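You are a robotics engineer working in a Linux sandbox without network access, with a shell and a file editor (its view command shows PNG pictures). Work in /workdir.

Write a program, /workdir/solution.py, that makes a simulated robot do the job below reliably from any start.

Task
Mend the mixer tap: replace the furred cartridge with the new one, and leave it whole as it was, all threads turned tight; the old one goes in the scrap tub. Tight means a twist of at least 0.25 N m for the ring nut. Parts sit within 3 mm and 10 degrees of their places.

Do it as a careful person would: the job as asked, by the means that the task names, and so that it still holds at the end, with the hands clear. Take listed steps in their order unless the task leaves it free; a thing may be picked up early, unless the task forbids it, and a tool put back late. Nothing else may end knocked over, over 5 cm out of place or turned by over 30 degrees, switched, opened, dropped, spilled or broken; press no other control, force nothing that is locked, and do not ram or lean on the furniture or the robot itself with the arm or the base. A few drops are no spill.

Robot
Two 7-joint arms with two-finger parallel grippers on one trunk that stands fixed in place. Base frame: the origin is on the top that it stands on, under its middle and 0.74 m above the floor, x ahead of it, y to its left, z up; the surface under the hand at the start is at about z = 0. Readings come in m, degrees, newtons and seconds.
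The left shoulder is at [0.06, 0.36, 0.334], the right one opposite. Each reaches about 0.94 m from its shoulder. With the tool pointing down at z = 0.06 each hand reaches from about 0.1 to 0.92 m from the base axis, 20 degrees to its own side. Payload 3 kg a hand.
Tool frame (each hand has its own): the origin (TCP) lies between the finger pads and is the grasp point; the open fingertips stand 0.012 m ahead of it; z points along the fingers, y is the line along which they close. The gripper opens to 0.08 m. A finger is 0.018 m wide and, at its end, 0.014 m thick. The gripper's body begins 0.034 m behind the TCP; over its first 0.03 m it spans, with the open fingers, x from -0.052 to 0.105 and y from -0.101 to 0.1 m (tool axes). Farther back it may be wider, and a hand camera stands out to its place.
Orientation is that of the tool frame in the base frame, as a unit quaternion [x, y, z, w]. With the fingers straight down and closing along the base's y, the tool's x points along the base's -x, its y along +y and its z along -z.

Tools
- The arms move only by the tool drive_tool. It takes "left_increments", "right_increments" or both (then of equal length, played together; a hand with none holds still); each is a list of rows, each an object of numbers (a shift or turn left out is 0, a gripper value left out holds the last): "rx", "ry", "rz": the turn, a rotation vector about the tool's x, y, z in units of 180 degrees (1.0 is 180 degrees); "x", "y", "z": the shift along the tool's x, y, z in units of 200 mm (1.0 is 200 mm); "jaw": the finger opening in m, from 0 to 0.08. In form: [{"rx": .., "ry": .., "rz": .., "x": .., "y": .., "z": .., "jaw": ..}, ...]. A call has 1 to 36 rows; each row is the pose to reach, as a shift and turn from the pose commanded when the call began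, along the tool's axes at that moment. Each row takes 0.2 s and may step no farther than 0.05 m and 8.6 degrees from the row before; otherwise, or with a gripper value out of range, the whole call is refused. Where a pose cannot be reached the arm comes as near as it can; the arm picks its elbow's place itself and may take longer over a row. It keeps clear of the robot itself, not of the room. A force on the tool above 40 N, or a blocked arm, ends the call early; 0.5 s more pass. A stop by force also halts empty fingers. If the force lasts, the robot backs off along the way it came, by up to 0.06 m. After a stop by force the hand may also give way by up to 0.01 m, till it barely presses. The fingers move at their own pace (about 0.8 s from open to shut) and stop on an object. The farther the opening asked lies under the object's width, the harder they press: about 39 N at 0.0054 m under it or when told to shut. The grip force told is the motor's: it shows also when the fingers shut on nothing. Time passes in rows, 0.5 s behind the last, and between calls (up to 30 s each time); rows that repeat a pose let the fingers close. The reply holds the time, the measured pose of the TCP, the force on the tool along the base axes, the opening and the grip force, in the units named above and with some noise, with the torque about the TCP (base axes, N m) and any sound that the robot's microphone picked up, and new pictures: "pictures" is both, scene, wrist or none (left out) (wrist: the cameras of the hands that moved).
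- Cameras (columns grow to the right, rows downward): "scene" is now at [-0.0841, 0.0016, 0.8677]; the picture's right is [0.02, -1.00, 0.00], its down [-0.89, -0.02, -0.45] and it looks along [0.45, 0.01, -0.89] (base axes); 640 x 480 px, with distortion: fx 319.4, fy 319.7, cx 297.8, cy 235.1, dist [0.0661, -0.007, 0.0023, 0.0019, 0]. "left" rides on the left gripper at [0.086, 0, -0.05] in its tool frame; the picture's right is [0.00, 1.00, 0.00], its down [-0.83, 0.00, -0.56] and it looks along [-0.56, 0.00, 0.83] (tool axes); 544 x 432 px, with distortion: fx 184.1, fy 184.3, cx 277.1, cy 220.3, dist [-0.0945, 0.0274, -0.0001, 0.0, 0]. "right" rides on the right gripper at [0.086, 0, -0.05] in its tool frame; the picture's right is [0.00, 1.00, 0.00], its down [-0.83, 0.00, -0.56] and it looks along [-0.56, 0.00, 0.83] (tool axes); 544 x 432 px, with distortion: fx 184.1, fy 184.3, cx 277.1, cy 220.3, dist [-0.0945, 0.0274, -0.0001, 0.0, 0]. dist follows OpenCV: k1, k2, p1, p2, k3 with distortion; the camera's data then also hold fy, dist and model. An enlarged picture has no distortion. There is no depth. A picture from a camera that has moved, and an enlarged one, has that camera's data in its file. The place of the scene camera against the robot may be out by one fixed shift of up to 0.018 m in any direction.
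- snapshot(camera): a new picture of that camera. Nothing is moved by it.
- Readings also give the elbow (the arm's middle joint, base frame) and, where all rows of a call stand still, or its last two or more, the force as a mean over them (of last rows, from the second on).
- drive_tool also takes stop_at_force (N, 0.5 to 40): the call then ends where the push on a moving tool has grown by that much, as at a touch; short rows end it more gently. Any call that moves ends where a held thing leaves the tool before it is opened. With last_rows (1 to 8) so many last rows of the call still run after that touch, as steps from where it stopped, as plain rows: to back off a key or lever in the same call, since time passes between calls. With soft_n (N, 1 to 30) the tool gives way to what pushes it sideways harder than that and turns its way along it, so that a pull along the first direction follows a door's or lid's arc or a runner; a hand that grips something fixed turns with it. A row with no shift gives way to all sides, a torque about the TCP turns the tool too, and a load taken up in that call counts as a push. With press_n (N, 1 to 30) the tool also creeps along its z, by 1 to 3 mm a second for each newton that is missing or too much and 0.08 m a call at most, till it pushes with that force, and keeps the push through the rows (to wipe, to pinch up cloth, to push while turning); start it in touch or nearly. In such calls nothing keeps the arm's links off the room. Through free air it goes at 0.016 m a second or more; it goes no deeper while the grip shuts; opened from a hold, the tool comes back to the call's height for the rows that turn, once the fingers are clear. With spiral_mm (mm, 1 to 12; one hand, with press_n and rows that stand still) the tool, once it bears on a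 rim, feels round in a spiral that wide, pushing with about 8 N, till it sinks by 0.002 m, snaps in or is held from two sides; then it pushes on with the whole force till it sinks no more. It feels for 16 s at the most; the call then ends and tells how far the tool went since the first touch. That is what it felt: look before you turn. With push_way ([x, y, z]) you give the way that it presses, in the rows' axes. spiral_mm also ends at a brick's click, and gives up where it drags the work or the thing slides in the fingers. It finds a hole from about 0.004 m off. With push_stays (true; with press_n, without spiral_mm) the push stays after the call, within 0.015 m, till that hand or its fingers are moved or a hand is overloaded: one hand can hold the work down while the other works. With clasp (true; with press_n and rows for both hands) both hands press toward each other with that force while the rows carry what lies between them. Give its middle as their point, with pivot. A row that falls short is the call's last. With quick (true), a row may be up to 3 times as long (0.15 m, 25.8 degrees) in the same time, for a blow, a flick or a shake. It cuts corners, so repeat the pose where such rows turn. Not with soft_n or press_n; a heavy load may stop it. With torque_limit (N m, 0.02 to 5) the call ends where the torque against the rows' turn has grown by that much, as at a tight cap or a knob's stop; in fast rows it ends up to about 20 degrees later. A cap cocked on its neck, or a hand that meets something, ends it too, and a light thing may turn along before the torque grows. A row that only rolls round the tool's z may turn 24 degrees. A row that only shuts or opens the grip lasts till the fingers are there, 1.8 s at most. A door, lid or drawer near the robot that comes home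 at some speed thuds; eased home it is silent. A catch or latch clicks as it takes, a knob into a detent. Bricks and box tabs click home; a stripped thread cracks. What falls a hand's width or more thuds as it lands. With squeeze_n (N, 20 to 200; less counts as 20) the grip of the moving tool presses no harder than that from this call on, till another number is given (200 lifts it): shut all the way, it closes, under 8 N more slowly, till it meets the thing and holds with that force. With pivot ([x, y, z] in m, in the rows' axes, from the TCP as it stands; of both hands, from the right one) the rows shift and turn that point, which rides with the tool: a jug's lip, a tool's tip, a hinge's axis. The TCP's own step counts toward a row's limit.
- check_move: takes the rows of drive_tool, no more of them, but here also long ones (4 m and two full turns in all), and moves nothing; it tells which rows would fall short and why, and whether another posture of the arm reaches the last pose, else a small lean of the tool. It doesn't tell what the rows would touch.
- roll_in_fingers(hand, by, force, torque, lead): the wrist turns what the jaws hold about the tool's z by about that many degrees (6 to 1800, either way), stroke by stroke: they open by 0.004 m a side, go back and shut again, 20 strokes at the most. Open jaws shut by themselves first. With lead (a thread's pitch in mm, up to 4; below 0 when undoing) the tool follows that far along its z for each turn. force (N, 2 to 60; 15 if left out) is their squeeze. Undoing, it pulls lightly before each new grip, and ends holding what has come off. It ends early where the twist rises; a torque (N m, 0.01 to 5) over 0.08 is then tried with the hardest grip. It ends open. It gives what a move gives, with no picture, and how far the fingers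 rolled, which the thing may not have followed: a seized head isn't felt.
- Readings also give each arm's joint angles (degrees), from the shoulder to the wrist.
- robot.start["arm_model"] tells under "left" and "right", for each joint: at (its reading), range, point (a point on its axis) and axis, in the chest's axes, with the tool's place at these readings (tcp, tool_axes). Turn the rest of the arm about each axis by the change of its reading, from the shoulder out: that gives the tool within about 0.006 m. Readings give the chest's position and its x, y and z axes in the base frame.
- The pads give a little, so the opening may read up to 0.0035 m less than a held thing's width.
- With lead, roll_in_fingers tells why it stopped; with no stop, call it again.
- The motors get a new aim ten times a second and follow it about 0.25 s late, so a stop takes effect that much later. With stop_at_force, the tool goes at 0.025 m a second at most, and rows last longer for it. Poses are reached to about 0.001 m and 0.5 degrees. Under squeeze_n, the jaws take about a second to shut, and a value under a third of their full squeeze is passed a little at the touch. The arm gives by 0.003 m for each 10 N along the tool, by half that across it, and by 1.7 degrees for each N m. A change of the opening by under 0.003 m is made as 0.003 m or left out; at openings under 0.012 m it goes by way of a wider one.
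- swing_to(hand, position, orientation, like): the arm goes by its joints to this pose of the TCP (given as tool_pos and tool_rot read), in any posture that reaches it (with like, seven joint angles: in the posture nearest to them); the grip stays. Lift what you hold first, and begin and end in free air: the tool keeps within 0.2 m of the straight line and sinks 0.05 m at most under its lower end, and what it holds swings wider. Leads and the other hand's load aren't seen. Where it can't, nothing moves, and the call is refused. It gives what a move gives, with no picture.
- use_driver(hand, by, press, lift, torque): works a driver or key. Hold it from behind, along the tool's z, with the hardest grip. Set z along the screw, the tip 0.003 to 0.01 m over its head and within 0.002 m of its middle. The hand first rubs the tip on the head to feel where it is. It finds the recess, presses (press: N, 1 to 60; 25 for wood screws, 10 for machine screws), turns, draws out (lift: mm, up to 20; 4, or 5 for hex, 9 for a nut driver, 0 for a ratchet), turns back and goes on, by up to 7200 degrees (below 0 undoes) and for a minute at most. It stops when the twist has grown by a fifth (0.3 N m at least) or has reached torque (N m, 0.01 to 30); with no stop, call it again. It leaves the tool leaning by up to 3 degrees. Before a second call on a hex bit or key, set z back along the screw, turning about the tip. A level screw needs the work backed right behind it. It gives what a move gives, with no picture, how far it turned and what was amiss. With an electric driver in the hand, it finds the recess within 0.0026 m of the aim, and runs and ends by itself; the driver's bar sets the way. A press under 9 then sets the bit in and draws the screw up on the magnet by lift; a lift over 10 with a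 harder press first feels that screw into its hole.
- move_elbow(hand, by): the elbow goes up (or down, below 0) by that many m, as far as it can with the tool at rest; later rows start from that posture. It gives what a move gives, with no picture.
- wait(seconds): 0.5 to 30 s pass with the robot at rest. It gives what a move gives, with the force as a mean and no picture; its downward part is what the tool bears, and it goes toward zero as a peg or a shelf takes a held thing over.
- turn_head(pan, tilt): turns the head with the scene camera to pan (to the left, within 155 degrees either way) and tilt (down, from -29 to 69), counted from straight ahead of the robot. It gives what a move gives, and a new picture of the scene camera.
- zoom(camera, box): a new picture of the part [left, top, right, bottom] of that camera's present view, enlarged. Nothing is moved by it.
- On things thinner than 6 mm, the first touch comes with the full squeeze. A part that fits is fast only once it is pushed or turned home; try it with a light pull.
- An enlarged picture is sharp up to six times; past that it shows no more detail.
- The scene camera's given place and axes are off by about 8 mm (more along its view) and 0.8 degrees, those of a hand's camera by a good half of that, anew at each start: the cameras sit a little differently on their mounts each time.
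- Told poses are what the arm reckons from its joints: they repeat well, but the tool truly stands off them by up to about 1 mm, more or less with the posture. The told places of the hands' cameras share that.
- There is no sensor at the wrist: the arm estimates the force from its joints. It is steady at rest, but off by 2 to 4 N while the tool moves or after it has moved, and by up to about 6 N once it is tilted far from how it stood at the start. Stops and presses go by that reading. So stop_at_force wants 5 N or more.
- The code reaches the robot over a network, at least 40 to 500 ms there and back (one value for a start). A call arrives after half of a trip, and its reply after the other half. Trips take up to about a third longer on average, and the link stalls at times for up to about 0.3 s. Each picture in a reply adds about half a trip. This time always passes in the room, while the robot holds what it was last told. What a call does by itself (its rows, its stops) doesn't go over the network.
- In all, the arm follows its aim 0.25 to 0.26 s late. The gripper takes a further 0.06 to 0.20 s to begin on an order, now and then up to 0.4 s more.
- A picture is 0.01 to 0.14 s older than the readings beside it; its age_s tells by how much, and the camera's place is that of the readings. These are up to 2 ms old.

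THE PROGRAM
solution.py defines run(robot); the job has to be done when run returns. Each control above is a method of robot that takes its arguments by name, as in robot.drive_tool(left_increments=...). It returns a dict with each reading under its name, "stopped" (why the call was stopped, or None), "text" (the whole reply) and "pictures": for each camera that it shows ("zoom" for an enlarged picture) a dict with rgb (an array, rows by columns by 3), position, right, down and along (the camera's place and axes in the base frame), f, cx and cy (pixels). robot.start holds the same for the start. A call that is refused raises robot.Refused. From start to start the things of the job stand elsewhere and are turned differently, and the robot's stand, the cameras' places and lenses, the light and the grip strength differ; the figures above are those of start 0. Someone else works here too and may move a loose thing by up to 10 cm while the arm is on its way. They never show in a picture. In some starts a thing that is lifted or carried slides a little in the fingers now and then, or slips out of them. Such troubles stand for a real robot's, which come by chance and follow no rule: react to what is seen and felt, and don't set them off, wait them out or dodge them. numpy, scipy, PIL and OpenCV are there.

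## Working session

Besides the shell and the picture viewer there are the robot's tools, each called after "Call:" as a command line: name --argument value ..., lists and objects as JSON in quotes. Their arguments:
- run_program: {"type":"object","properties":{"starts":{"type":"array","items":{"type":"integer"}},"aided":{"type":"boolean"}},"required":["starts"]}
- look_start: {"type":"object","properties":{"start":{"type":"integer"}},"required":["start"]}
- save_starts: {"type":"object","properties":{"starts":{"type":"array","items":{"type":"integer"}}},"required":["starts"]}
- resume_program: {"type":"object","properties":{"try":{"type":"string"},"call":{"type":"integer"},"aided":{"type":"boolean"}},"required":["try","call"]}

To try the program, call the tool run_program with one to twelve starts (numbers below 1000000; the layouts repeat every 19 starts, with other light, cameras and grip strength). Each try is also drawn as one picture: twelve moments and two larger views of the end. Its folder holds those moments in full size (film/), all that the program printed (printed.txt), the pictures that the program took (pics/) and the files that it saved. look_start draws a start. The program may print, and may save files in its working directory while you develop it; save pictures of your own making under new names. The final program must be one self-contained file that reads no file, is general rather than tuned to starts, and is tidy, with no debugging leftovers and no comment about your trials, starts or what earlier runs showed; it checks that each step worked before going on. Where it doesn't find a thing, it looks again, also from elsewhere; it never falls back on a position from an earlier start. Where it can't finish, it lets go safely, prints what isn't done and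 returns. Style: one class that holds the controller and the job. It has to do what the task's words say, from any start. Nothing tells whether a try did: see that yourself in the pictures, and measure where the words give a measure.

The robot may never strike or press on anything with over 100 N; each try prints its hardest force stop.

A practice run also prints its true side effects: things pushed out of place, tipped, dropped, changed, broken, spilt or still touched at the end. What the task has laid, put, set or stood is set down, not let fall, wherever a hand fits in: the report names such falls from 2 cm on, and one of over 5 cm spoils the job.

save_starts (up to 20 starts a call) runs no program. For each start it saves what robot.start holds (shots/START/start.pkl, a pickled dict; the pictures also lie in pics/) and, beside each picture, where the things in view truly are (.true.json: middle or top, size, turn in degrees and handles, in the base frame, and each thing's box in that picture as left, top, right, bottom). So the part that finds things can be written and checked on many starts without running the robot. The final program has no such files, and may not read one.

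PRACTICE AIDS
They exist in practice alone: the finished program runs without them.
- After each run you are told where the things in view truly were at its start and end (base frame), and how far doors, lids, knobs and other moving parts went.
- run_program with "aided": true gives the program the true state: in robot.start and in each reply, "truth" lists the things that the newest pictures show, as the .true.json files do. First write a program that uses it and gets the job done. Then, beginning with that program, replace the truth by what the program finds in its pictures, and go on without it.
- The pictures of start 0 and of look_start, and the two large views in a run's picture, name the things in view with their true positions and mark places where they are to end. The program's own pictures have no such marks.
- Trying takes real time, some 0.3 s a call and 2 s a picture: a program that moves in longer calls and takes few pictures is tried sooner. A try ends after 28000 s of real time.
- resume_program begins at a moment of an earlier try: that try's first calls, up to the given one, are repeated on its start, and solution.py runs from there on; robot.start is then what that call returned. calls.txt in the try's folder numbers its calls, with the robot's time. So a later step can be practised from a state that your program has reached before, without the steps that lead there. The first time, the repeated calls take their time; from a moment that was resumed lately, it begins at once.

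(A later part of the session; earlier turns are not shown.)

```bash
cd /workdir; sed -n 880,1342p src/tap.py
```

```text
    def hover(self, name, place, pose):
        """The pose over a grasp at which the fingers are clear of the part."""
        top = apply(place, outline(name))[:, 2].max()
        return raised(pose, max(top - pose[2], 0) + 0.04)

    def grasp_pose(self, name, place, turn, lean):
        """The pose for taking a part across its axis, with the fingertips just clear of what it rests on."""
        tilt = tilt_of(place)
        yaw = np.degrees(np.arctan2(place[1, 2], place[0, 2])) if 8 < tilt < 172 else yaw_of(place)
        hand = tool_frame([*apply(place, (0, 0, PARTS[name]['grip' if tilt < 40 else 'waist'])), yaw + turn, lean])
        lowest = apply(place, outline(name))[:, 2].min()
        return raised(pose_of(hand), max(0, lowest + 0.001 - apply(hand, FINGERTIPS)[:, 2].min()))

    def grasps(self, name):
        """The ways to take a part, as (turn, lean, opening), the best first."""
        place, options = self.where[name], []
        tilt = tilt_of(place)
        if 8 < tilt < 172:
            turns = [0, 180]
        elif name == 'handle':
            turns = [0, 20, -20, 40, -40, 140, -140, 160, -160, 180] if tilt < 90 else [90, -90]
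        else:
            turns = range(-180, 180, 90 if name == 'adapter' else 15)
        skip = self.on_tap + ['tap'] if name in self.on_tap else [name]
        for turn, lean in grid(turns, (0, 15, 30) if tilt <= 8 else span(30, 15)):
            pose = self.grasp_pose(name, place, turn, lean)
            if not at_ease(pose):
                continue
            landing_lean, _, lacking = landing(name, np.linalg.inv(tool_frame(pose)) @ place)
            cost = abs(turn) / 3 + 2 * abs(lean) + abs(landing_lean) / 2 + 300 * lacking * (name != 'old cartridge')
            for opening, extra in ((self.opening(name), 0), (PARTS[name]['width'] + 0.008, 40)):
                gap = self.gap(pose, opening, skip)
                if gap > 0:
                    options.append((cost + extra + 2000 * max(0, 0.025 - gap) + 1e5 * max(0, 0.006 - gap), turn, lean, opening))
        return [option[1:] for option in sorted(options)]

    def plan_grasp(self, name, serves):
        """The best grasp in reach and the way to it; one that serves for what comes next, if there is any."""
        place, options = self.where[name], self.grasps(name)
        for choosy in (True, False):
            for turn, lean, opening in options:
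                pose = self.grasp_pose(name, place, turn, lean)
                if not choosy or serves(name, np.linalg.inv(tool_frame(pose)) @ place) is not None:
                    way = self.route(self.hover(name, place, pose), [pose])
                    if way:
                        return turn, lean, opening, way
        raise RuntimeError(f'the fingers cannot get at the {name}')

    def pick(self, name, serves=lambda name, grasp: True):
        """Takes a part and lifts it clear, off the tap as well."""
        pictures = [] if name in self.on_tap else self.find(name)
        turn, lean, opening, way = self.plan_grasp(name, serves)
        self.follow(way, opening)
        if not self.look(name, pictures):
            raise RuntimeError(f'the {name} is no longer where it was')
        place = self.where[name]
        if name in self.on_tap:
            self.home.setdefault(PARTS[name]['seat'], place[2, 3])
            if abs(place[2, 3] - PARTS[name]['seat']) < 0.002:
                place = self.seat(name)
        pose = self.grasp_pose(name, place, turn, lean)
        self.drive(np.r_[pose[:2], self.at[2], pose[3:]])
        self.settle()
        if self.drive(pose, step=0.005, stop_at_force=10) and not self.descend(raised(pose, 0.003), -0.002, 10, 0.002):
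            raise RuntimeError(f'the fingers met something over the {name}')
        self.settle()
        if abs(self.jaws(0, 1) - PARTS[name]['width']) > 0.003:
            raise RuntimeError(f'the fingers did not close on the {name}')
        if name == 'nut' and name in self.on_tap:
            self.unscrew()
            place = self.tool() @ np.linalg.inv(tool_frame(pose)) @ place
        self.grasp = np.linalg.inv(self.tool()) @ place
        self.grasp[1, 3] -= apply(self.grasp, (0, 0, PARTS[name]['waist']))[1]
        self.held, self.grasp_seen = name, self.grasp
        del self.where[name]
        if name in self.on_tap:
            self.on_tap.remove(name)
        self.grasp_seen = self.see_grasp()
        self.drive(raised(self.at, 0.012), step=0.003)
        self.rise()

    def rise(self):
        """Lifts the hand straight up till it and its load are over all that is near."""
        points = self.hand_points(self.at, self.now['right_gripper_width'], laden=True)
        beside, over = self.spacing(points)
        lift = max(np.where(beside < 0.005, 0.015 - over, 0).max(), 0.03 - points[:, 2].min())
        if lift > 0.001:
            self.drive(raised(self.at, min(lift, 0.12)), step=0.01)

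    def release(self):
        """Opens the fingers as far as there is room and lifts them clear."""
        name, self.held = self.held, None
        place = self.tool() @ self.grasp
        roomy = self.gap(self.at, self.opening(name), self.on_tap + ['tap'] * (name in self.on_tap)) > 0.003
        self.jaws(self.opening(name) if roomy else PARTS[name]['width'] + 0.008, 1)
        self.where[name] = place
        self.drive(self.hover(name, place, self.at), step=0.012, rest=1)

    def free_spots(self):
        """Poses for setting the held part down on bare table, near the tap and well clear of all else, best first."""
        name, tap = self.held, self.where['tap']
        lean, height, lacking = landing(name, self.grasp)
        standing = not lacking and abs(lean) < 35
        clear = ndimage.distance_transform_edt(self.bare) * CELL + 0.008
        reach = np.linalg.norm(CELLS[..., :2] - SHOULDER, axis=-1)
        usable = (self.table_top() > 0.07) & (clear > 0.03) & (abs(reach - 0.51) < 0.21) & (self.support(CELLS) == 0)
        usable &= np.linalg.norm(CELLS[..., :2], axis=-1) > 0.2
        points = CELLS[::3, ::3][usable[::3, ::3]]
        trips = tap[:3, 3] + np.linspace(0.2, 1, 9)[:, None, None] * (points - tap[:3, 3])
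        crossing = self.spacing(trips, ['tap', *self.on_tap])[0].min((0, 1)) < 0.045
        options, wanted = [], 0.05 if standing else 0.14
        for turn in (0, 30, -30, 60, -60, 90, 120, 150, 180):
            yaw = turn + (yaw_of(tap) - yaw_of(tool_frame([0, 0, 0, 0, lean]) @ self.grasp) if standing else 0)
            edge = points[:, None] + apply(tool_frame([0, 0, 0, yaw, lean]) @ self.grasp, outline(name))
            cells = np.moveaxis((edge - CELLS[0, 0])[..., :2] / CELL, -1, 0)
            room = np.minimum(self.spacing(edge)[0].min(0), ndimage.map_coordinates(clear, cells, order=1)).min(1)
            costs = np.linalg.norm(points - tap[:3, 3], axis=1) + 10 * (wanted - room).clip(0) + 0.1 * crossing + abs(turn) / 1500
            options += [(cost, *point[:2], yaw) for cost, point in zip(costs[room > 0.015], points[room > 0.015])]
        low = ['tub'] + COVERS
        for _, x, y, yaw in sorted(options):
            pose = pose_of(tool_frame([x, y, height, yaw, lean]))
            if at_ease(pose) and self.gap(pose, self.opening(name)) > 0.007 and self.gap(pose, 0.08, low) > 0.025:
                yield pose

    def tub_poses(self, name, grasp):
        """Poses for laying a part in the tub, with their best first."""
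        lean, height, _ = landing(name, grasp)
        tub = self.where['tub']
        for x, y in sorted(grid(span(0.02, 0.02), span(0.02, 0.02)), key=np.linalg.norm):
            for turn in (0, 30, -30, 60, -60, 90, 120, 150):
                hand = tool_frame([0, 0, height + 0.004, bearing(tub[:3, 3]) + turn, lean])
                hand[:2, 3] = (apply(tub, (x, y, 0)) - centre_of(name, hand @ grasp))[:2]
                pose = pose_of(hand)
                inside = abs(within(tub, apply(hand @ grasp, outline(name)))[:, :2]).max() < 0.048
                if inside and at_ease(pose) and self.gap(pose, self.opening(name), [name]) > 0.008:
                    yield pose

    def tub_pose(self, name, grasp):
        return next(self.tub_poses(name, grasp), None)

    def set_down(self, poses):
        """Carries the held part to the best of the poses in reach, lowers it till it bears and lets go."""
        name = self.held
        for _ in range(4):
            self.look_round()
            pose, way = next(((pose, way) for pose, _ in zip(poses(), range(40))
                              if (way := self.route(raised(pose, 0.045), [pose]))), (None, None))
            if way is None:
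                break
            self.follow(way)
            tub = self.where['tub'][:3, 3]
            slid = self.check_grasp()
            if name == 'old cartridge':
                self.watch()
            if slid or np.linalg.norm(self.where['tub'][:3, 3] - tub) > 0.012:
                continue
            self.drive(raised(pose, 0.006), step=0.005, stop_at_force=12)
            if self.descend(pose, 0.004, 7, 0.001):
                self.release()
                return
            self.rise()
        raise RuntimeError(f'there is no place to set the {name} down')

    def look_round(self):
        """Watches, and takes up the new cartridge's place again if it was moved, as it is tall enough to be hit."""
        picture = self.watch()
        if 'new cartridge' in self.lost:
            points = self.suspects(picture, 'new cartridge')[:2]
            for place, _ in self.sift('new cartridge', [(point, 0.03) for point in points])[:1]:
                self.where['new cartridge'] = place
                del self.lost['new cartridge']

    def park(self):
        """Sets the held part on the table and looks where it has come to rest."""
        name = self.held
        self.set_down(self.free_spots)
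        if tilt_of(self.where[name]) > 3:
            point = self.under(name, self.where[name])
            self.inspect(name, point, [self.close_up(name, self.where[name], 0.03)]) or self.lose(name)
        else:
            self.where[name][2, 3] = 0
            self.look(name)

    # ---- the ring nut

    def nut_pose(self, height, turn):
        """The pose for turning the nut, with the hand's yaw counted from its bearing."""
        axis = self.where['tap'][:3, 3]
        return np.r_[axis[:2], height, bearing(axis) + turn, 0]

    def regrip(self, pose):
        self.jaws(0.062)
        self.drive(pose)
        self.raise_elbow()
        if abs(self.jaws(0, 1) - PARTS['nut']['width']) > 0.003:
            raise RuntimeError('the fingers did not close on the nut')

    def unscrew(self):
        """Turns the nut back, stroke by stroke, till a light pull lifts it."""
        height = self.at[2]
        for _ in range(16):
            self.regrip(self.nut_pose(height, -20))
            height = min(height + 0.0015 * 135 / 360, PARTS['nut']['seat'] + 0.021)
            self.drive(self.nut_pose(height, 115))
            if not self.drive(self.nut_pose(height + 0.006, 115), step=0.002, stop_at_force=8):
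                return
            self.drive(self.nut_pose(height, 115))
        raise RuntimeError('the nut does not come off')

    def screw(self):
        """Turns the nut on, stroke by stroke, till it has borne well over the twist that counts as tight."""
        lowest = PARTS['nut']['seat'] + PARTS['nut']['grip'] - 0.0005
        height = lowest + 0.0045
        for _ in range(16):
            self.regrip(self.nut_pose(height, 115))
            height = max(height - 0.0015 * 135 / 360, lowest)
            if self.drive(self.nut_pose(height - 0.001, -20), turn=6, torque_limit=0.3) and self.tighten() > 0.4:
                return
        raise RuntimeError('the nut does not turn tight')

    def twist(self):
        return -self.ask('wait', seconds=0.5)['right_moment'][2]

    def tighten(self):
        """Turns on in small steps; returns the twist that the nut bore, which goes as the fingers open."""
        first = last = self.twist()
        for _ in range(14):
            self.drive(self.at - [0, 0, 0, 2, 0])
            last = self.twist()
            if last - first > 0.55:
                break
        self.jaws(0.062, 1)
        return last - self.twist()

    # ---- fitting

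    def seat_pose(self, name, grasp):
        """The pose that puts a part, so held, on its seat; None if the grasp does not serve for that."""
        x, _, z = grasp[:3, 3]
        if tilt_of(grasp) < 175 or abs(x) > 0.005 or not -0.004 < z - PARTS[name]['grip'] < 0.005:
            return None
        for yaw in sorted(range(-180, 180, PARTS[name]['period'] or 30), key=abs) if PARTS[name]['period'] < 360 else [0]:
            pose = pose_of(self.seat(name) @ frame(yaw=yaw) @ np.linalg.inv(grasp))
            if at_ease(pose) and self.gap(pose, self.opening(name), ['tap', name, *self.on_tap]) > 0.02:
                return pose
        return None

    def press(self, **how):
        down = self.aim[2, :3] * -1
        self.drive(self.at, rest=8, press_n=30, push_way=down.tolist(), **how)

    def insert(self):
        """Brings the held part over the tap, lowers it onto its seat and presses it home; tells whether it could."""
        name = self.held
        top = max([0.135] + [PARTS[below]['seat'] + PARTS[below]['height'] for below in self.on_tap])
        over = top - PARTS[name]['seat']
        self.look_round()
        for _ in range(3):
            pose = self.seat_pose(name, self.grasp)
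            way = pose is not None and self.route(raised(pose, over + 0.012), [pose])
            if not way:
                return False
            self.follow(way)
            if not self.check_grasp():
                break
        else:
            return False
        self.drive(raised(pose, over + 0.004), step=0.005)
        self.settle()
        if not self.descend(pose, PARTS[name]['proud'], 10, 0.002):
            self.drive(self.at, rest=8, press_n=12, spiral_mm=3)
            if not self.descend(np.r_[self.at[:2], pose[2:]], PARTS[name]['proud'], 10, 0.002):
                raise RuntimeError(f'the {name} does not go onto its seat')
        if name != 'nut':
            self.press()
        self.on_tap.append(name)
        return True

    def seated(self, name):
        """Whether the part sits as high as it sat on the whole tap, and is not turned."""
        self.where[name] = self.seat(name)
        pose = self.grasp_pose(name, self.seat(name), 0, 0)
        self.travel(self.hover(name, self.seat(name), pose), self.opening(name))
        if not self.look(name):
            return False
        place, period = self.where[name], PARTS[name]['period']
        turn = wrap(yaw_of(place) - yaw_of(self.seat(name)), period) if period else 0
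        return abs(place[2, 3] - self.home[PARTS[name]['seat']]) < 0.0015 and abs(turn) < 7

    # ---- the steps; each tells whether it is done

    def survey(self):
        """Finds the leaflet, the tub and the tap with the scene camera, the arms out of its view."""
        self.park_left()
        self.drive(np.r_[self.at[:2], max(self.at[2], 0.4), self.at[3:]], [0.5, -0.45, 0.42, 0, 0], jaw=0.08)
        regions = {'leaflet': ((0.6, 0, 0), 0.75), 'tub': ((0.33, 0, 0), 0.7), 'tap': ((0.35, 0, 0), 0.55)}
        for pan in (None, 15, -15, 0):
            reply = self.ask('snapshot', camera='scene') if pan is None else self.ask('turn_head', pan=pan, tilt=60)
            picture = as_picture(reply['pictures']['scene'])
            picture['table'] = table_colour(picture)
            for name, (centre, least) in regions.items():
                score, place = spot(picture, name, centre, (0.25, 0.42))
                if score > least:
                    self.where[name] = place
            if all(name in self.where for name in regions):
                self.where.update({name: self.seat(name) for name in self.on_tap})
                return True
        raise RuntimeError('not in view: ' + ', '.join(name for name in regions if name not in self.where))

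    def calibrate(self):
        """Measures the handle from several sides, which gives both the tap's place and the hand camera's mount."""
        marks = np.array([(-0.04, 0, 0.031), (-0.02, 0, 0.031), (0.02, 0, 0.031), (0, 0.02, 0.031), (0, -0.02, 0.031)])
        rough, views = self.where['tap'], []

        def unpack(values):
            return MOUNT @ nudge(values[:3], values[3:6]), frame([*values[6:8], PARTS['handle']['seat']], values[8])

        def misfit(values):
            mount, handle = unpack(values)
            errors = [(project(dict(picture, camera=picture['tool'] @ mount), apply(handle, marks)) - pixels).ravel()
                      / scale_at(picture, handle) for picture, pixels in views]
            return np.concatenate(errors + [values[:3] / 30, values[3:6] / 50]) * 1000

        self.look_down(OUTLOOKS[1], 0.4, (20,))
        self.wide()
        for ahead, height, yaw in ((0, 0.28, 0), (0, 0.22, 0), (0.06, 0.23, 0), (0, 0.22, 90), (0.06, 0.23, 90), (0, 0.22, 180), (0, 0.27, 180)):
            handle = self.seat('handle')
            goal = pose_of(tool_frame([*apply(handle @ frame(yaw=yaw), (ahead, 0, 0))[:2], height, yaw_of(handle) + yaw, 0]))
            way = self.gap(goal, 0.08, self.on_tap) > 0.02 and self.route(goal)
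            if not way:
                continue
            self.follow(way)
            reach = 0.021 if views else 0.045
            picture = self.close(apply(handle, (-0.01, 0, 0.031)), reach + 0.025)
            places = [handle @ frame(yaw=turn) for turn in span(0 if views else 15, 5)]
            score, seen = search([picture], 'handle', places, grid(span(reach, 0.003), span(reach, 0.003), span(0.012, 0.012)), FREE[[0, 1, 2, 5]])
            if score < GOOD:
                continue
            views.append((picture, project(picture, apply(seen, marks))))
            fit = least_squares(misfit, np.r_[np.zeros(6), seen[:2, 3], yaw_of(seen)], loss='soft_l1', f_scale=0.3, x_scale='jac')
            self.mount, handle = unpack(fit.x)
            shift = frame(np.r_[handle[:2, 3] - self.where['tap'][:2, 3], 0])
            self.where.update(leaflet=shift @ self.where['leaflet'], tub=shift @ self.where['tub'])
            self.where['tap'] = frame([*handle[:2, 3], 0], yaw_of(handle))
            self.where.update({name: self.seat(name) for name in self.on_tap})
        return len(views) >= 5 and fit.fun.std() < 0.7

    def take_stock(self):
        """Maps the bare table and finds the new cartridge."""
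        self.lost['new cartridge'] = self.where['tap'][:3, 3]
        for outlook in OUTLOOKS[3::-1]:
            if self.look_down(outlook, 0.4, (20, 30, 0)):
                self.look_round()
        if 'new cartridge' in self.lost:
            self.find('new cartridge')
        return True

    def take_off(self, name):
        if name in self.lost:
            self.find(name)
        if not self.held and not self.stands(name):
            self.pick(name)
        if self.held:
            self.park()
        return self.stands(name)

    def stands(self, name):
        return name in self.where and tilt_of(self.where[name]) < 4 and abs(self.where[name][2, 3]) < 0.002

    def scrap(self, name):
        if name in self.lost:
            self.find(name)
        if not self.held and not self.in_tub(name):
            self.pick(name, self.tub_pose)
        if self.held and self.tub_pose(name, self.grasp) is None:
            self.park()
        elif self.held:
            self.set_down(lambda: self.tub_poses(name, self.grasp))
            self.watch()
            name in self.where and self.look(name)
        return self.in_tub(name)

    def in_tub(self, name):
        return name in self.where and (within(self.where['tub'], apply(self.where[name], outline(name)))[:, :2] ** 2).max() < 0.062 ** 2

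    def put_on(self, name):
        if not self.held:
            if name in self.lost:
                self.find(name)
            self.pick(name, self.seat_pose)
            if self.insert():
                if name == 'nut':
                    self.held, self.where[name] = None, self.seat(name) @ frame((0, 0, 0.0045))
                    self.screw()
                else:
                    self.release()
                return self.seated(name)
        self.park()
        return False

    def withdraw(self):
        self.drive(raised(self.at, 0.06), jaw=0.08)
        return True

    # ---- the whole

    def recover(self):
        """Gets the hand into free air after a step has failed."""
        self.resync()
        if not self.held:
            self.jaws(min(0.08, self.now['right_gripper_width'] + 0.014), 1)
        self.rise()

    def persist(self, step, *arguments):
        """Repeats a step till it is done, from whatever state the last attempt has left."""
        failures, trouble = 0, RuntimeError('it did not come right')
        for _ in range(12):
            try:
                if failures:
                    self.recover()
                if step(*arguments):
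                    return
            except RuntimeError as error:
                print(f'Trying again: {error}.')
                failures, trouble = failures + 1, error
                if failures == 6:
                    break
        raise trouble

    def let_go(self):
        """Sets down what the hand holds, on a free spot or else right where it is, and lifts the hand clear."""
        try:
            self.recover()
            if self.held:
                self.set_down(self.free_spots)
        except RuntimeError:
            self.resync()
        try:
            if self.held:
                self.descend(np.r_[self.at[:2], 0.012, self.at[3:]], 0.002, 7, 0.003)
                self.release()
            self.withdraw()
        except RuntimeError as error:
            print(f'The hand may not be clear: {error}.')

    def mend(self):
        steps = [('survey the table', self.survey), ('measure the tap', self.calibrate), ('find the new cartridge', self.take_stock)]
        steps += [(f'take off the {name}', self.take_off, name) for name in reversed(COVERS)]
        steps += [('scrap the old cartridge', self.scrap, 'old cartridge')]
        steps += [(f'fit the {name}', self.put_on, name) for name in ['new cartridge'] + COVERS]
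        steps += [('draw the hand clear', self.withdraw)]
        for index, (label, *step) in enumerate(steps):
            try:
                self.persist(*step)
            except RuntimeError as error:
                self.let_go()
                print(f'Could not {label}: {error}. Not done: {", ".join(later[0] for later in steps[index:])}.')
                return
        print('The tap is whole again with the new cartridge in it, and the old one is in the tub.')


def run(robot):
    TapMender(robot).mend()
```

```bash
cd /workdir; cat src/dev.py; wc runs/028_start9/printed.txt; head -c 16000 runs/028_start9/printed.txt
```

```text
import pickle, time, traceback
np.set_printoptions(precision=4, suppress=True, linewidth=200)
NAMES = {'new cartridge':'new cartridge','furred cartridge':'old cartridge','ring nut':'nut','dome cover':'dome','hot stop ring':'ring','stem adapter':'adapter','mixer handle':'handle','scrap tub':'tub','leaflet':'leaflet'}
OFF = {'handle':(-.0365,0,.018),'new cartridge':(-.0013,0,.0395),'old cartridge':(-.0013,0,.0395)}
LAST=[None]
def _wrapfit(f):
    def g(*a,**k):
        r=f(*a,**k); LAST[0]=r[0]; return r
    return g
best_of=_wrapfit(best_of)
class Dev(TapMender):
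    def __init__(self, robot):
        self.truth={}; self.log=[]; self.t=0; self.calls=0; self.seen=[]; self.tag=[]
        super().__init__(robot); self.note(robot.start)
    def say(self,*a): print('%6.1f #%d'%(self.t,self.calls),*a,flush=True)
    def note(self, r):
        self.t=r.get('time_s',self.t)
        if r.get('truth'):
            self.seen=[NAMES[t['name']] for t in r['truth']]
            for t in r['truth']: self.truth[NAMES[t['name']]]=t
        elif r.get('pictures'): self.seen=[]
    def ask(self, control, **kw):
        self.calls+=1
        r=super().ask(control, **kw); self.note(r)
        extra=[x for x in r["text"].split("\n") if not x.startswith(("right joints allow","left joints allow",'left_','right_','chest','head pan','time_s','every row','hardest press','stops so far'))]
        if extra and control not in ('zoom','snapshot','move_elbow','wait'):
            s=' | '.join(e.replace("; the commanded pose now lies on the row's line, as far along as the tool got",'').replace('the force on the tool changed by as much as was asked','force').replace('(right hand)','')[:200] for e in extra)
            if 'unscrew' not in self.tag: self.say('     ',control,s,'z',self.now['right_tool_pos'][2],'F',self.now['right_wrist_force'],'w',self.now['right_gripper_width'])
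        return r
    def keep(self,p):
        d={k:p[k] for k in ('camera','focal','middle','dist','table','tool')}
        d.update(png=cv2.imencode('.png',p['rgb'])[1].tobytes(),tag='/'.join(self.tag),t=self.t,call=self.calls,truth={k:self.truth[k] for k in self.seen},where={k:v.copy() for k,v in self.where.items()},held=self.held,grasp=self.grasp,lost=dict(self.lost),on_tap=list(self.on_tap),bare=np.packbits(self.bare))
        self.log.append(d); return p
    def wide(self): return self.keep(super().wide())
    def close(self,*a): return self.keep(super().close(*a))
    def err(self,name,P):
        s='q %.2f at %s yaw %.1f tilt %.1f'%(LAST[0] or 0,P[:3,3],yaw_of(P),tilt_of(P))
        if name in self.seen:
            t=self.truth[name]; c=apply(P,OFF.get(name,(0,0,PARTS[name]['height']/2)))
            s+=' | err %s yaw %.0f tilt %.0f'%(((c-t['centre'])*1000).round(1),wrap(yaw_of(P)-t['yaw']-90),t['tilt'])
        return s
    def look(self,name,*a):
        ok=super().look(name,*a); self.say('  look',name,self.err(name,self.where[name]) if ok else 'NOT SEEN q %.2f'%LAST[0]); return ok
    def inspect(self,name,point,*a,**k):
        r=super().inspect(name,point,*a,**k); self.say('  inspect',name,point,self.err(name,self.where[name]) if r else 'NOT SEEN q %.2f %s'%(LAST[0] or 0,self.truth.get(name))); return r
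    def sift(self,name,regions):
        r=super().sift(name,regions); self.say('  sift',name,[p[:2].round(3).tolist() for p,_ in regions],'->',[(round(quality([q],name,p),2),p[:3,3].round(3).tolist(),round(tilt_of(p))) for p,q in r]); return r
    def lose(self,name): self.say('  LOSE',name,self.tag); super().lose(name)
    def see_grasp(self):
        G=super().see_grasp(); s='q %.2f seen-grasp %s pitch %.1f'%(LAST[0],((G-self.grasp)[:3,3]*1000).round(1),180-tilt_of(G))
        if self.held in self.seen: s+=' '+self.err(self.held,self.tool()@self.grasp).split('|')[1]
        self.say('  hold',self.held,s); return G
    def check_grasp(self):
        g=self.grasp; r=super().check_grasp()
        if r: self.say('  SLID',((self.grasp-g)[:3,3]*1000).round(1),np.degrees(Rotation.from_matrix(self.grasp[:3,:3]@g[:3,:3].T).as_rotvec()).round(1))
        return r
    def plan_grasp(self,name,s):
        r=super().plan_grasp(name,s); self.say('  grasp',name,r[:3],r[3][-1]); return r
    def descend(self,pose,*a):
        r=super().descend(pose,*a); self.say('  descend',r,'over %.1f'%((self.tool()[2,3]-pose[2])*1000),'side',((self.tool()[:2,3]-pose[:2])*1000).round(1),pose); self.goal=pose; return r
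    def press(self,**k):
        super().press(**k); self.say('  pressed to %.1f'%((self.tool()[2,3]-self.goal[2])*1000),self.now['right_wrist_force'])
    def tighten(self):
        y=self.at[3]; r=super().tighten(); self.say('  tighten by %.0f twist %.2f'%(y-self.at[3],r)); return r
    def seated(self,name):
        r=super().seated(name); self.say('  SEATED' if r else '  NOT SEATED',name,'dz %.1f'%((self.where[name][2,3]-self.home[PARTS[name]['seat']])*1000) if name in self.where else '',self.truth.get(name)); return r
    def calibrate(self):
        r=super().calibrate(); d=np.linalg.inv(MOUNT)@self.mount
        self.say('  tap',self.where['tap'][:3,3],'yaw %.2f'%yaw_of(self.where['tap']),'mount',(d[:3,3]*1000).round(1),np.degrees(Rotation.from_matrix(d[:3,:3]).as_rotvec()).round(2),'leaflet',self.where['leaflet'][:2,3],round(yaw_of(self.where['leaflet'])),'tub',self.where['tub'][:2,3],r); return r
    def persist(self,step,*a):
        self.say('STEP',step.__name__,*a); self.states.append(dict(call=self.calls,step=(step.__name__,*a),state=pickle.dumps({k:getattr(self,k) for k in STATE})))
        super().persist(step,*a)
    states=[]
STATE=('mount','table','bare','where','lost','on_tap','home','held','grasp','grasp_seen','at','aim')
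def _tagged(n):
    f=getattr(Dev,n)
    def g(self,*a,**k):
        self.tag.append(n)
        try: return f(self,*a,**k)
        finally: self.tag.pop()
    g.__name__=n; setattr(Dev,n,g)
for _n in ('look','inspect','sift','see_grasp','watch','find_on_tap','unscrew','screw','pick','park','insert','seated','calibrate','set_down'): _tagged(_n)
def finish(a,t):
    pickle.dump(a.log,open('log.pkl','wb')); pickle.dump(a.states,open('states.pkl','wb')); print('real %.0f s cpu %.0f s'%(time.time()-t,time.process_time())); print('.'*1500)
def run(robot):
    a=Dev(robot); t=time.time()
    try: a.mend()
    except Exception: print(traceback.format_exc())
    finally: finish(a,t)
  162  2889 17204 runs/028_start9/printed.txt
   0.0 #0 STEP survey
   7.5 #3 STEP calibrate
  53.5 #35   tap [0.3548 0.0999 0.    ] yaw -0.41 mount [ 0.8  3.  -4.8] [-0.04  0.24 -0.45] leaflet [0.5628 0.0909] 13 tub [ 0.3738 -0.2661] True
  53.5 #35 STEP take_stock
  59.1 #39   sift new cartridge [] -> []
  65.8 #45   sift new cartridge [[0.485, -0.06], [0.495, -0.095]] -> []
  77.6 #52   sift new cartridge [[0.28, 0.035], [0.49, -0.075]] -> [(np.float64(0.66), [0.265, 0.036, 0.0], 0)]
  85.2 #56 STEP take_off handle
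  85.2 #57   grasp handle (np.int64(0), np.int64(0), 0.0698) [ 0.3548  0.0999  0.231  -0.4064 -0.    ]
  92.9 #60   look handle q 0.72 at [0.3548 0.0999 0.156 ] yaw -0.9 tilt 0.0 | err [0.3 0.5 0. ] yaw -1 tilt 0
 104.6 #67   hold handle q 0.71 seen-grasp [-0.   0.2 -0.3] pitch 0.0  err [0.3 0.3 0. ] yaw -0 tilt 0
 107.4 #68       drive_tool heard: pop z 0.1885 F [1.4, -0.9, -1.3] w 0.0457
 116.4 #74   hold handle q 0.66 seen-grasp [ 0.3  0.2 -0.4] pitch 0.2  err [ 0.2  0.3 -0.4] yaw -0 tilt 0
 122.8 #76       drive_tool stopped in row 8 : force z 0.0203 F [-0.5, -1.2, 2.2] w 0.046
 122.8 #76   descend True over -0.1 side [0.3 0.1] [ 0.355  -0.095   0.0204 -0.4584 -0.2292]
 126.9 #79   look handle q 0.80 at [ 0.3557 -0.0949  0.    ] yaw -0.4 tilt 0.0 | err [ 1.2  0.4 -0. ] yaw -0 tilt 0
 126.9 #79 STEP take_off adapter
 126.9 #80   grasp adapter (np.int64(0), np.int64(0), 0.0386) [ 0.3548  0.0999  0.219  -0.4064 -0.    ]
 133.4 #83   look adapter q 0.69 at [0.3548 0.0999 0.1632] yaw -0.6 tilt 0.0 | err [-0.2 -0.1  0.2] yaw -1 tilt 0
 140.1 #87   hold adapter q 0.62 seen-grasp [-0.3  0.3  0.2] pitch 0.7  err [-0.2  0.1  0. ] yaw -0 tilt 0
 154.4 #96   hold adapter q 0.57 seen-grasp [-1.4  0.3  1. ] pitch 0.3  err [-0.2 -0.7 -0.5] yaw -0 tilt 0
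 161.2 #98       drive_tool stopped in row 9 : force z 0.0164 F [0.5, -0.1, 1.9] w 0.0145
 161.2 #98   descend True over 0.2 side [0.4 1. ] [ 0.22    0.25    0.0162 -0.4584 -0.2292]
 164.8 #101   look adapter q 0.73 at [0.2208 0.2509 0.    ] yaw -1.0 tilt 0.0 | err [-0.2 -0.1  0. ] yaw -1 tilt 0
 164.8 #101 STEP take_off ring
 164.8 #102   grasp ring (np.int64(0), np.int64(0), 0.048) [ 0.3548  0.0999  0.206  -0.4064 -0.    ]
 171.6 #105   look ring q 0.70 at [0.3548 0.0999 0.1535] yaw -0.4 tilt 0.0 | err [-0.2 -0.1  0.5] yaw -0 tilt 0
 178.3 #109   hold ring q 0.63 seen-grasp [ 0.3  0.3 -0.6] pitch 0.2  err [-0.2  0.2  0. ] yaw -0 tilt 0
 189.9 #116   hold ring q 0.76 seen-grasp [ 0.   0.2 -0.3] pitch 0.1  err [-0.1  0.1  0. ] yaw -0 tilt 0
 196.5 #118   descend True over -0.1 side [0.6 0.8] [ 0.28    0.295   0.0132 -0.4584 -0.2292]
 200.6 #121   look ring q 0.91 at [0.2814 0.2959 0.    ] yaw -0.4 tilt 0.1 | err [ 0.4 -0.1 -0. ] yaw -0 tilt 0
 200.6 #121 STEP take_off dome
 200.6 #122   grasp dome (np.int64(0), np.int64(0), 0.07880000000000001) [ 0.3548  0.0999  0.192  -0.4064 -0.    ]
 207.3 #125   look dome q 0.64 at [0.3548 0.0999 0.1183] yaw -0.4 tilt 0.0 | err [-0.2 -0.1  0.3] yaw -0 tilt 0
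 215.0 #129   hold dome q 0.68 seen-grasp [ 0.1  0.2 -0.3] pitch 0.1  err [-0.2 -0.1 -0. ] yaw -0 tilt 0
 217.8 #130       drive_tool heard: pop z 0.1551 F [0.6, -1.7, -1.8] w 0.0549
 226.8 #136   hold dome q 0.73 seen-grasp [-0.   0.2 -0.3] pitch 0.0  err [ 0.2  0.5 -0.5] yaw -0 tilt 0
 233.5 #138       drive_tool stopped in row 9 : force z 0.0248 F [1.1, -0.5, 1.4] w 0.0549
 233.5 #138   descend True over -0.5 side [0.5 0.3] [ 0.16    0.19    0.0253 -0.4584 -0.2292]
 237.5 #141   look dome q 0.75 at [0.1612 0.1906 0.    ] yaw -0.4 tilt 0.0 | err [ 0.2 -0.4  0. ] yaw -0 tilt 0
 237.5 #141 STEP take_off nut
 237.5 #142   grasp nut (np.int64(0), np.int64(0), 0.07200000000000001) [ 0.3548  0.0999  0.182  -0.4064 -0.    ]
 244.1 #145   look nut q 0.72 at [0.3548 0.0999 0.1269] yaw -0.4 tilt 0.0 | err [-0.2 -0.1  0.2] yaw -0 tilt 0
 389.1 #203   hold nut q 0.76 seen-grasp [ 0.   0.2 -0.5] pitch 0.0  err [ 0.4 -0.2 -1. ] yaw 39 tilt 1
 402.6 #210   hold nut q 0.88 seen-grasp [-0.   0.2 -0.4] pitch 0.2  err [0.1 0.2 0.2] yaw 38 tilt 0
 409.0 #212       drive_tool stopped in row 9 : force z 0.0148 F [0.8, 0.2, 0.2] w 0.0475
 409.0 #212   descend True over -0.2 side [-0.   0.4] [ 0.19   -0.065   0.015  29.5936 -0.    ]
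 413.0 #215   look nut q 0.91 at [ 0.1904 -0.0644  0.    ] yaw 29.4 tilt 0.2 | err [0.4 0.6 0.2] yaw 38 tilt 0
 413.0 #215 STEP scrap old cartridge
 413.0 #216   grasp old cartridge (np.int64(0), np.int64(0), 0.0478) [ 0.3548  0.0999  0.214  -0.4064 -0.    ]
 420.2 #219   look old cartridge q 0.61 at [0.3548 0.0999 0.0956] yaw -0.3 tilt 0.0 | err [ 0.5 -0.   0.1] yaw -0 tilt 0
 433.7 #227   hold old cartridge q 0.51 seen-grasp [-0.   0.2 -0.3] pitch 0.4  err [ 0.5  0.5 -0.5] yaw -0 tilt 0
 446.2 #234   hold old cartridge q 0.67 seen-grasp [-0.2  0.1 -0.5] pitch 0.0  err [-0.1  0.1 -0.2] yaw -1 tilt 0
 453.6 #237       drive_tool stopped in row 9 : force z 0.0628 F [1.6, -1.7, 1.1] w 0.0238
 453.6 #237   descend True over -0.3 side [ 0.7 -0.6] [ 0.3706 -0.2511  0.0631 19.3189 -0.1146]
 457.7 #241   look old cartridge q 0.71 at [ 0.3706 -0.251   0.0037] yaw 20.3 tilt 0.2 | err [ 0.3  0.4 -0.8] yaw 0 tilt 0
 457.7 #241 STEP put_on new cartridge
 469.1 #247   inspect new cartridge [0.2652 0.0356 0.    ] q 0.82 at [0.2658 0.0359 0.    ] yaw -105.6 tilt 0.0 | err [ 0.2  0.2 -0.5] yaw 0 tilt 0
 469.1 #248   grasp new cartridge (np.int64(0), np.int64(15), 0.0478) [  0.2658   0.0359   0.119  254.4376  15.    ]
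 477.2 #251   look new cartridge q 0.74 at [0.266  0.0359 0.0007] yaw -105.6 tilt 0.0 | err [0.3 0.1 0.2] yaw 0 tilt 0
 490.7 #259   hold new cartridge q 0.61 seen-grasp [-0.1  0.2  0.5] pitch 15.1  err [-0.6  0.1  0.2] yaw 0 tilt 0
 508.4 #268   hold new cartridge q 0.72 seen-grasp [-0.6  0.2  0. ] pitch 15.8  err [-0.3  0.2  0.9] yaw -0 tilt 0
 515.3 #270       drive_tool stopped in row 9 : force z 0.0585 F [0.8, -1.2, 1.0] w 0.0238
 515.3 #270   descend True over 0.5 side [0.5 0.5] [ 0.355   0.265   0.058  29.7459 15.128 ]
 519.4 #273   look new cartridge q 0.70 at [0.3555 0.2658 0.    ] yaw 30.0 tilt 0.3 | err [ 0.4 -0.1 -0.5] yaw -0 tilt 0
 525.4 #277   inspect new cartridge [0.3556 0.2656 0.    ] q 0.79 at [0.3556 0.266  0.    ] yaw 30.1 tilt 0.3 | err [ 0.5  0.1 -0.5] yaw 0 tilt 0
 525.4 #278   grasp new cartridge (np.int64(0), np.int64(0), 0.0478) [ 0.3556  0.2656  0.119  30.0791 -0.    ]
 532.1 #281   look new cartridge q 0.78 at [0.3555 0.266  0.0002] yaw 30.0 tilt 0.3 | err [ 0.4  0.1 -0.3] yaw -0 tilt 0
 539.7 #285   hold new cartridge q 0.75 seen-grasp [-0.7  0.2  0.1] pitch 0.7  err [ 0.5 -0.1 -0.3] yaw -0 tilt 0
 550.3 #292   hold new cartridge q 0.74 seen-grasp [-0.7  0.1  0.2] pitch 0.6  err [ 0.1  0.2 -0.1] yaw -0 tilt 0
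 561.9 #297       drive_tool stopped in row 18 : force z 0.1685 F [0.4, -0.9, -0.2] w 0.0238
 565.0 #298   descend True over 0.0 side [0.8 0.4] [ 0.3548  0.1     0.1531 -0.3388 -0.0852]
 567.8 #299   pressed to -0.1 [-4.2, -9.9, 29.5]
 576.2 #305   look new cartridge q 0.54 at [0.3548 0.0999 0.0959] yaw -3.2 tilt 0.0 | err [-0.5  0.   0.4] yaw -3 tilt 0
 576.2 #305   SEATED new cartridge dz 0.4 {'name': 'new cartridge', 'centre': [0.354, 0.1, 0.135], 'size': [0.035, 0.037, 0.079], 'yaw': -90.0, 'tilt': 0, 'foot_top_z': [0.095, 0.174]}
 576.2 #305 STEP put_on nut
 582.9 #309   inspect nut [ 0.1904 -0.0644  0.    ] q 0.54 at [ 0.1903 -0.0644  0.    ] yaw 29.4 tilt 0.2 | err [0.3 0.6 0.2] yaw 38 tilt 0
 582.9 #310   grasp nut (np.int64(-15), np.int64(0), 0.07200000000000001) [ 0.1903 -0.0644  0.055  14.4345 -0.    ]
 588.1 #313   look nut q 0.94 at [ 0.1903 -0.0645 -0.0001] yaw 29.4 tilt 0.2 | err [0.3 0.5 0.2] yaw 38 tilt 0
 598.5 #319   hold nut q 0.90 seen-grasp [ 0.5  0.2 -0.6] pitch 0.4  err [0.4 0.1 0.2] yaw 38 tilt 0
 609.6 #326   hold nut q 0.87 seen-grasp [ 0.3  0.2 -0.5] pitch 0.7  err [ 0.2  0.4 -0.6] yaw 39 tilt 1
 622.7 #331       drive_tool stopped in row 27 : force z 0.1456 F [0.9, -0.3, 0.4] w 0.0483
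 622.7 #331   descend True over 4.3 side [-0.1  0.2] [  0.3548   0.0999   0.1413 -15.5914   0.6841]
 655.5 #342       drive_tool stopped in row 11 : the torque grew by the amount asked; the commanded pose is now the measured one z 0.145 F [1.7, -1.2, 1.6] w 0.0474
 700.1 #373   tighten by 28 twist 0.00
 802.8 #401       drive_tool stopped in row 8 : the torque grew by the amount asked; the commanded pose is now the measured one z 0.1411 F [0.6, -1.2, 0.3] w 0.0474
 848.9 #432   tighten by 28 twist -0.13
 856.5 #436       drive_tool stopped in row 2 : the torque grew by the amount asked; the commanded pose is now the measured one z 0.1414 F [2.0, -0.8, 1.9] w 0.0475
 901.4 #467   tighten by 28 twist -0.09
 908.5 #471       drive_tool stopped in row 2 : the torque grew by the amount asked; the commanded pose is now the measured one z 0.1414 F [1.1, 0.3, 2.2] w 0.0475
 953.2 #502   tighten by 28 twist 0.08
 959.9 #506       drive_tool stopped in row 2 : the torque grew by the amount asked; the commanded pose is now the measured one z 0.1418 F [1.4, 0.0, 1.2] w 0.0477
1004.3 #537   tighten by 28 twist 0.13
1011.0 #541       drive_tool stopped in row 3 : the torque grew by the amount asked; the commanded pose is now the measured one z 0.142 F [2.7, -1.8, 1.3] w 0.0475
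1055.1 #572   tighten by 28 twist 0.14
1061.9 #576       drive_tool stopped in row 3 : the torque grew by the amount asked; the commanded pose is now the measured one z 0.1416 F [1.0, 0.1, 3.2] w 0.0475
1106.6 #607   tighten by 28 twist -0.02
1113.8 #611       drive_tool stopped in row 3 : the torque grew by the amount asked; the commanded pose is now the measured one z 0.1414 F [-2.4, -2.4, 1.9] w 0.0475
1158.2 #642   tighten by 28 twist -0.02
1165.1 #646       drive_tool stopped in row 2 : the torque grew by the amount asked; the commanded pose is now the measured one z 0.1412 F [1.1, -1.0, 1.9] w 0.0481
1211.1 #677   tighten by 28 twist -0.06
Trying again: the nut does not turn tight.
1214.1 #680   grasp nut (np.int64(0), np.int64(0), 0.07200000000000001) [ 0.3548  0.0999  0.1865 -0.4064 -0.    ]
1221.5 #683   look nut q 0.70 at [0.3548 0.0999 0.1269] yaw -0.4 tilt 0.0 | err [-0.2 -0.1  0.1] yaw 58 tilt 0
Trying again: the nut does not come off.
1485.3 #788   grasp nut (np.int64(0), np.int64(0), 0.07200000000000001) [ 0.3548  0.0999  0.1819 -0.4064 -0.    ]
1494.7 #792   look nut q 0.72 at [0.3548 0.0999 0.1271] yaw -0.4 tilt 0.0 | err [-0.2 -0.1  0.3] yaw -4 tilt 0
1626.8 #846   hold nut q 0.75 seen-grasp [ 0.4  0.3 -0.6] pitch 0.2  err [ 0.  -0.4 -0.3] yaw 168 tilt 0
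1641.6 #854   hold nut q 0.86 seen-grasp [ 0.   0.2 -0.3] pitch 0.5  err [-0.6 -0.3 -0.2] yaw 168 tilt 1
1650.6 #856       drive_tool stopped in row 27 : force z 0.1462 F [2.3, -0.8, 1.1] w 0.0474
1650.6 #856   descend True over 4.2 side [-0.1  0.3] [ 0.3548  0.0999  0.142  -0.4064 -0.    ]
1772.7 #891       drive_tool stopped in row 13 : the torque grew by the amount asked; the commanded pose is now the measured one z 0.1413 F [0.3, -1.2, 1.4] w 0.0484
1817.3 #922   tighten by 28 twist 0.00
1826.9 #926       drive_tool stopped in row 7 : the torque grew by the amount asked; the commanded pose is now the measured one z 0.1417 F [-0.1, 0.3, 0.7] w 0.0483
1871.7 #957   tighten by 28 twist -0.34
1879.0 #961       drive_tool stopped in row 2 : the torque grew by the amount asked; the commanded pose is now the measured one z 0.1412 F [1.7, -0.2, 1.8] w 0.0474
1925.6 #992   tighten by 28 twist -0.12
1932.1 #996       drive_tool stopped in row 2 : the torque grew by the amount asked; the commanded pose is now the measured one z 0.1417 F [3.8, 0.5, 2.7] w 0.0475
1976.5 #1027   tighten by 28 twist -0.01
1983.5 #1031       drive_tool stopped in row 3 : the torque grew by the amount asked; the commanded pose is now the measured one z 0.1416 F [3.1, -0.1, 1.2] w 0.0475
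2027.9 #1062   tighten by 28 twist -0.22
2034.6 #1066       drive_tool stopped in row 3 : the torque grew by the amount asked; the commanded pose is now the measured one z 0.1418 F [0.9, -2.2, 2.7] w 0.0474
2078.5 #1097   tighten by 28 twist -0.08
2085.4 #1101       drive_tool stopped in row 2 : the torque grew by the amount asked; the commanded pose is now the measured one z 0.1418 F [2.3, 0.0, 2.0] w 0.048
2129.8 #1132   tighten by 28 twist -0.14
2136.8 #1136       drive_tool stopped in row 2 : the torque grew by the amount asked; the commanded pose is now the measured one z 0.1416 F [1.4, -0.8, 0.7] w 0.0484
2181.5 #1167   tighten by 28 twist -0.29
2188.4 #1171       drive_tool stopped in row 2 : the torque grew by the amount asked; the commanded pose is now the measured one z 0.1418 F [1.1, 0.3, 2.2] w 0.0484
2233.2 #1202   tighten by 28 twist -0.27
Trying again: the nut does not turn tight.
2236.3 #1205   grasp nut (np.int64(0), np.int64(0), 0.07200000000000001) [ 0.3548  0.0999  0.1865 -0.4064 -0.    ]
2243.8 #1208   look nut q 0.68 at [0.3548 0.0999 0.1269] yaw -0.4 tilt 0.0 | err [-0.2 -0.1  0.1] yaw -173 tilt 0
Trying again: the nut does not come off.
2507.9 #1312   grasp nut (np.int64(0), np.int64(0), 0.07200000000000001) [ 0.3548  0.0999  0.1819 -0.4064 -0.    ]
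2517.2 #1316   look nut q 0.67 at [0.3548 0.0999 0.1288] yaw -0.4 tilt 0.0 | err [-0.2 -0.1  0. ] yaw 100 tilt 0
2608.3 #1355   hold nut q 0.77 seen-grasp [ 0.1  0.2 -2.1] pitch 0.2  err [ 0.5 -0.1 -2.2] yaw -43 tilt 1
2622.9 #1363   hold nut q 0.84 seen-grasp [ 0.1  0.2 -2.2] pitch 0.2  err [-0.7 -0.4 -2.3] yaw -42 tilt 0
2634.4 #1367       drive_tool stopped in row 26 : force z 0.1444 F [2.1, -1.1, 0.6] w 0.0477
2634.4 #1367   descend True over 2.4 side [-0.2  0.1] [ 0.3548  0.0999  0.142  -0.4064 -0.    ]
2770.5 #1408       drive_tool stopped in row 2 : the torque grew by the amount asked; the commanded pose is now the measured one z 0.1417 F [1.1, -1.8, 2.3] w 0.0481
2815.0 #1439   tighten by 28 twist -0.13
2821.5 #1443       drive_tool stopped in row 2 : the torque grew by the amount asked; the commanded pose is now the measured one z 0.1413 F [2.1, 1.8, 0.6] w 0.0481
2866.3 #1474   tighten by 28 twist -0.37
2873.0 #1478       drive_tool stopped in row 2 : the torque grew by the amount asked; the commanded pose is now the measured one z 0.142 F [2.9, 2.2, 0.3] w 0.0479
2918.2 #1509   tighten by 28 twist -0.39
2925.3 #1513       drive_tool stopped in row 2 : the torque grew by the amount asked; the commanded pose is now the measured one z 0.1417 F [1.5, 0.3, 0.9] w 0.0477
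2970.4 #1544   tighten by 28 twist -0.44
2976.8 #1548       drive_tool stopped in row 2 : the torque grew by the amount asked; the commanded pose is now the measured one z 0.1418 F [-1.0, -0.3, 1.2] w 0.0475
3022.0 #1579   tighten by 28 twist -0.34
3028.5 #1583       drive_tool stopped in row 2 : the torque grew by the amount asked; the commanded pose is now the measured one z 0.1417 F [3.6, 0.8, 1.5] w 0.0475
3073.4 #1614   tighten by 28 twist -0.14
3080.7 #1618       drive_tool stopped in row 3 : the torque grew by the amount asked; the commanded pose is now the measured one z 0.1416 F [3.0, -1.2, 1.7] w 0.0475
3125.4 #1649   tighten by 28 twist -0.22
3132.5 #1653       drive_tool stopped in row 3 : the torque grew by the amount asked; the commanded pose is now the measured one z 0.1421 F [0.1, -1.5, 1.5] w 0.0475
3177.1 #1684   tighten by 28 twist -0.24
Trying again: the nut does not turn tight.
3180.3 #1687   grasp nut (np.int64(0), np.int64(0), 0.07200000000000001) [ 0.3548  0.0999  0.1865 -0.4064 -0.    ]
3187.4 #1690   look nut q 0.67 at [0.3548 0.0999 0.127 ] yaw -0.4 tilt 0.0 | err [-0.2 -0.1  0.2] yaw -26 tilt 0
Trying again: the nut does not come off.
Could not fit the nut: the nut does not come off. Not done: fit the nut, fit the dome, fit the ring, fit the adapter, fit the handle, draw the hand clear.
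real 3394 s cpu 21 s
.........................................................................................................................................................................................................................................................................................................
```

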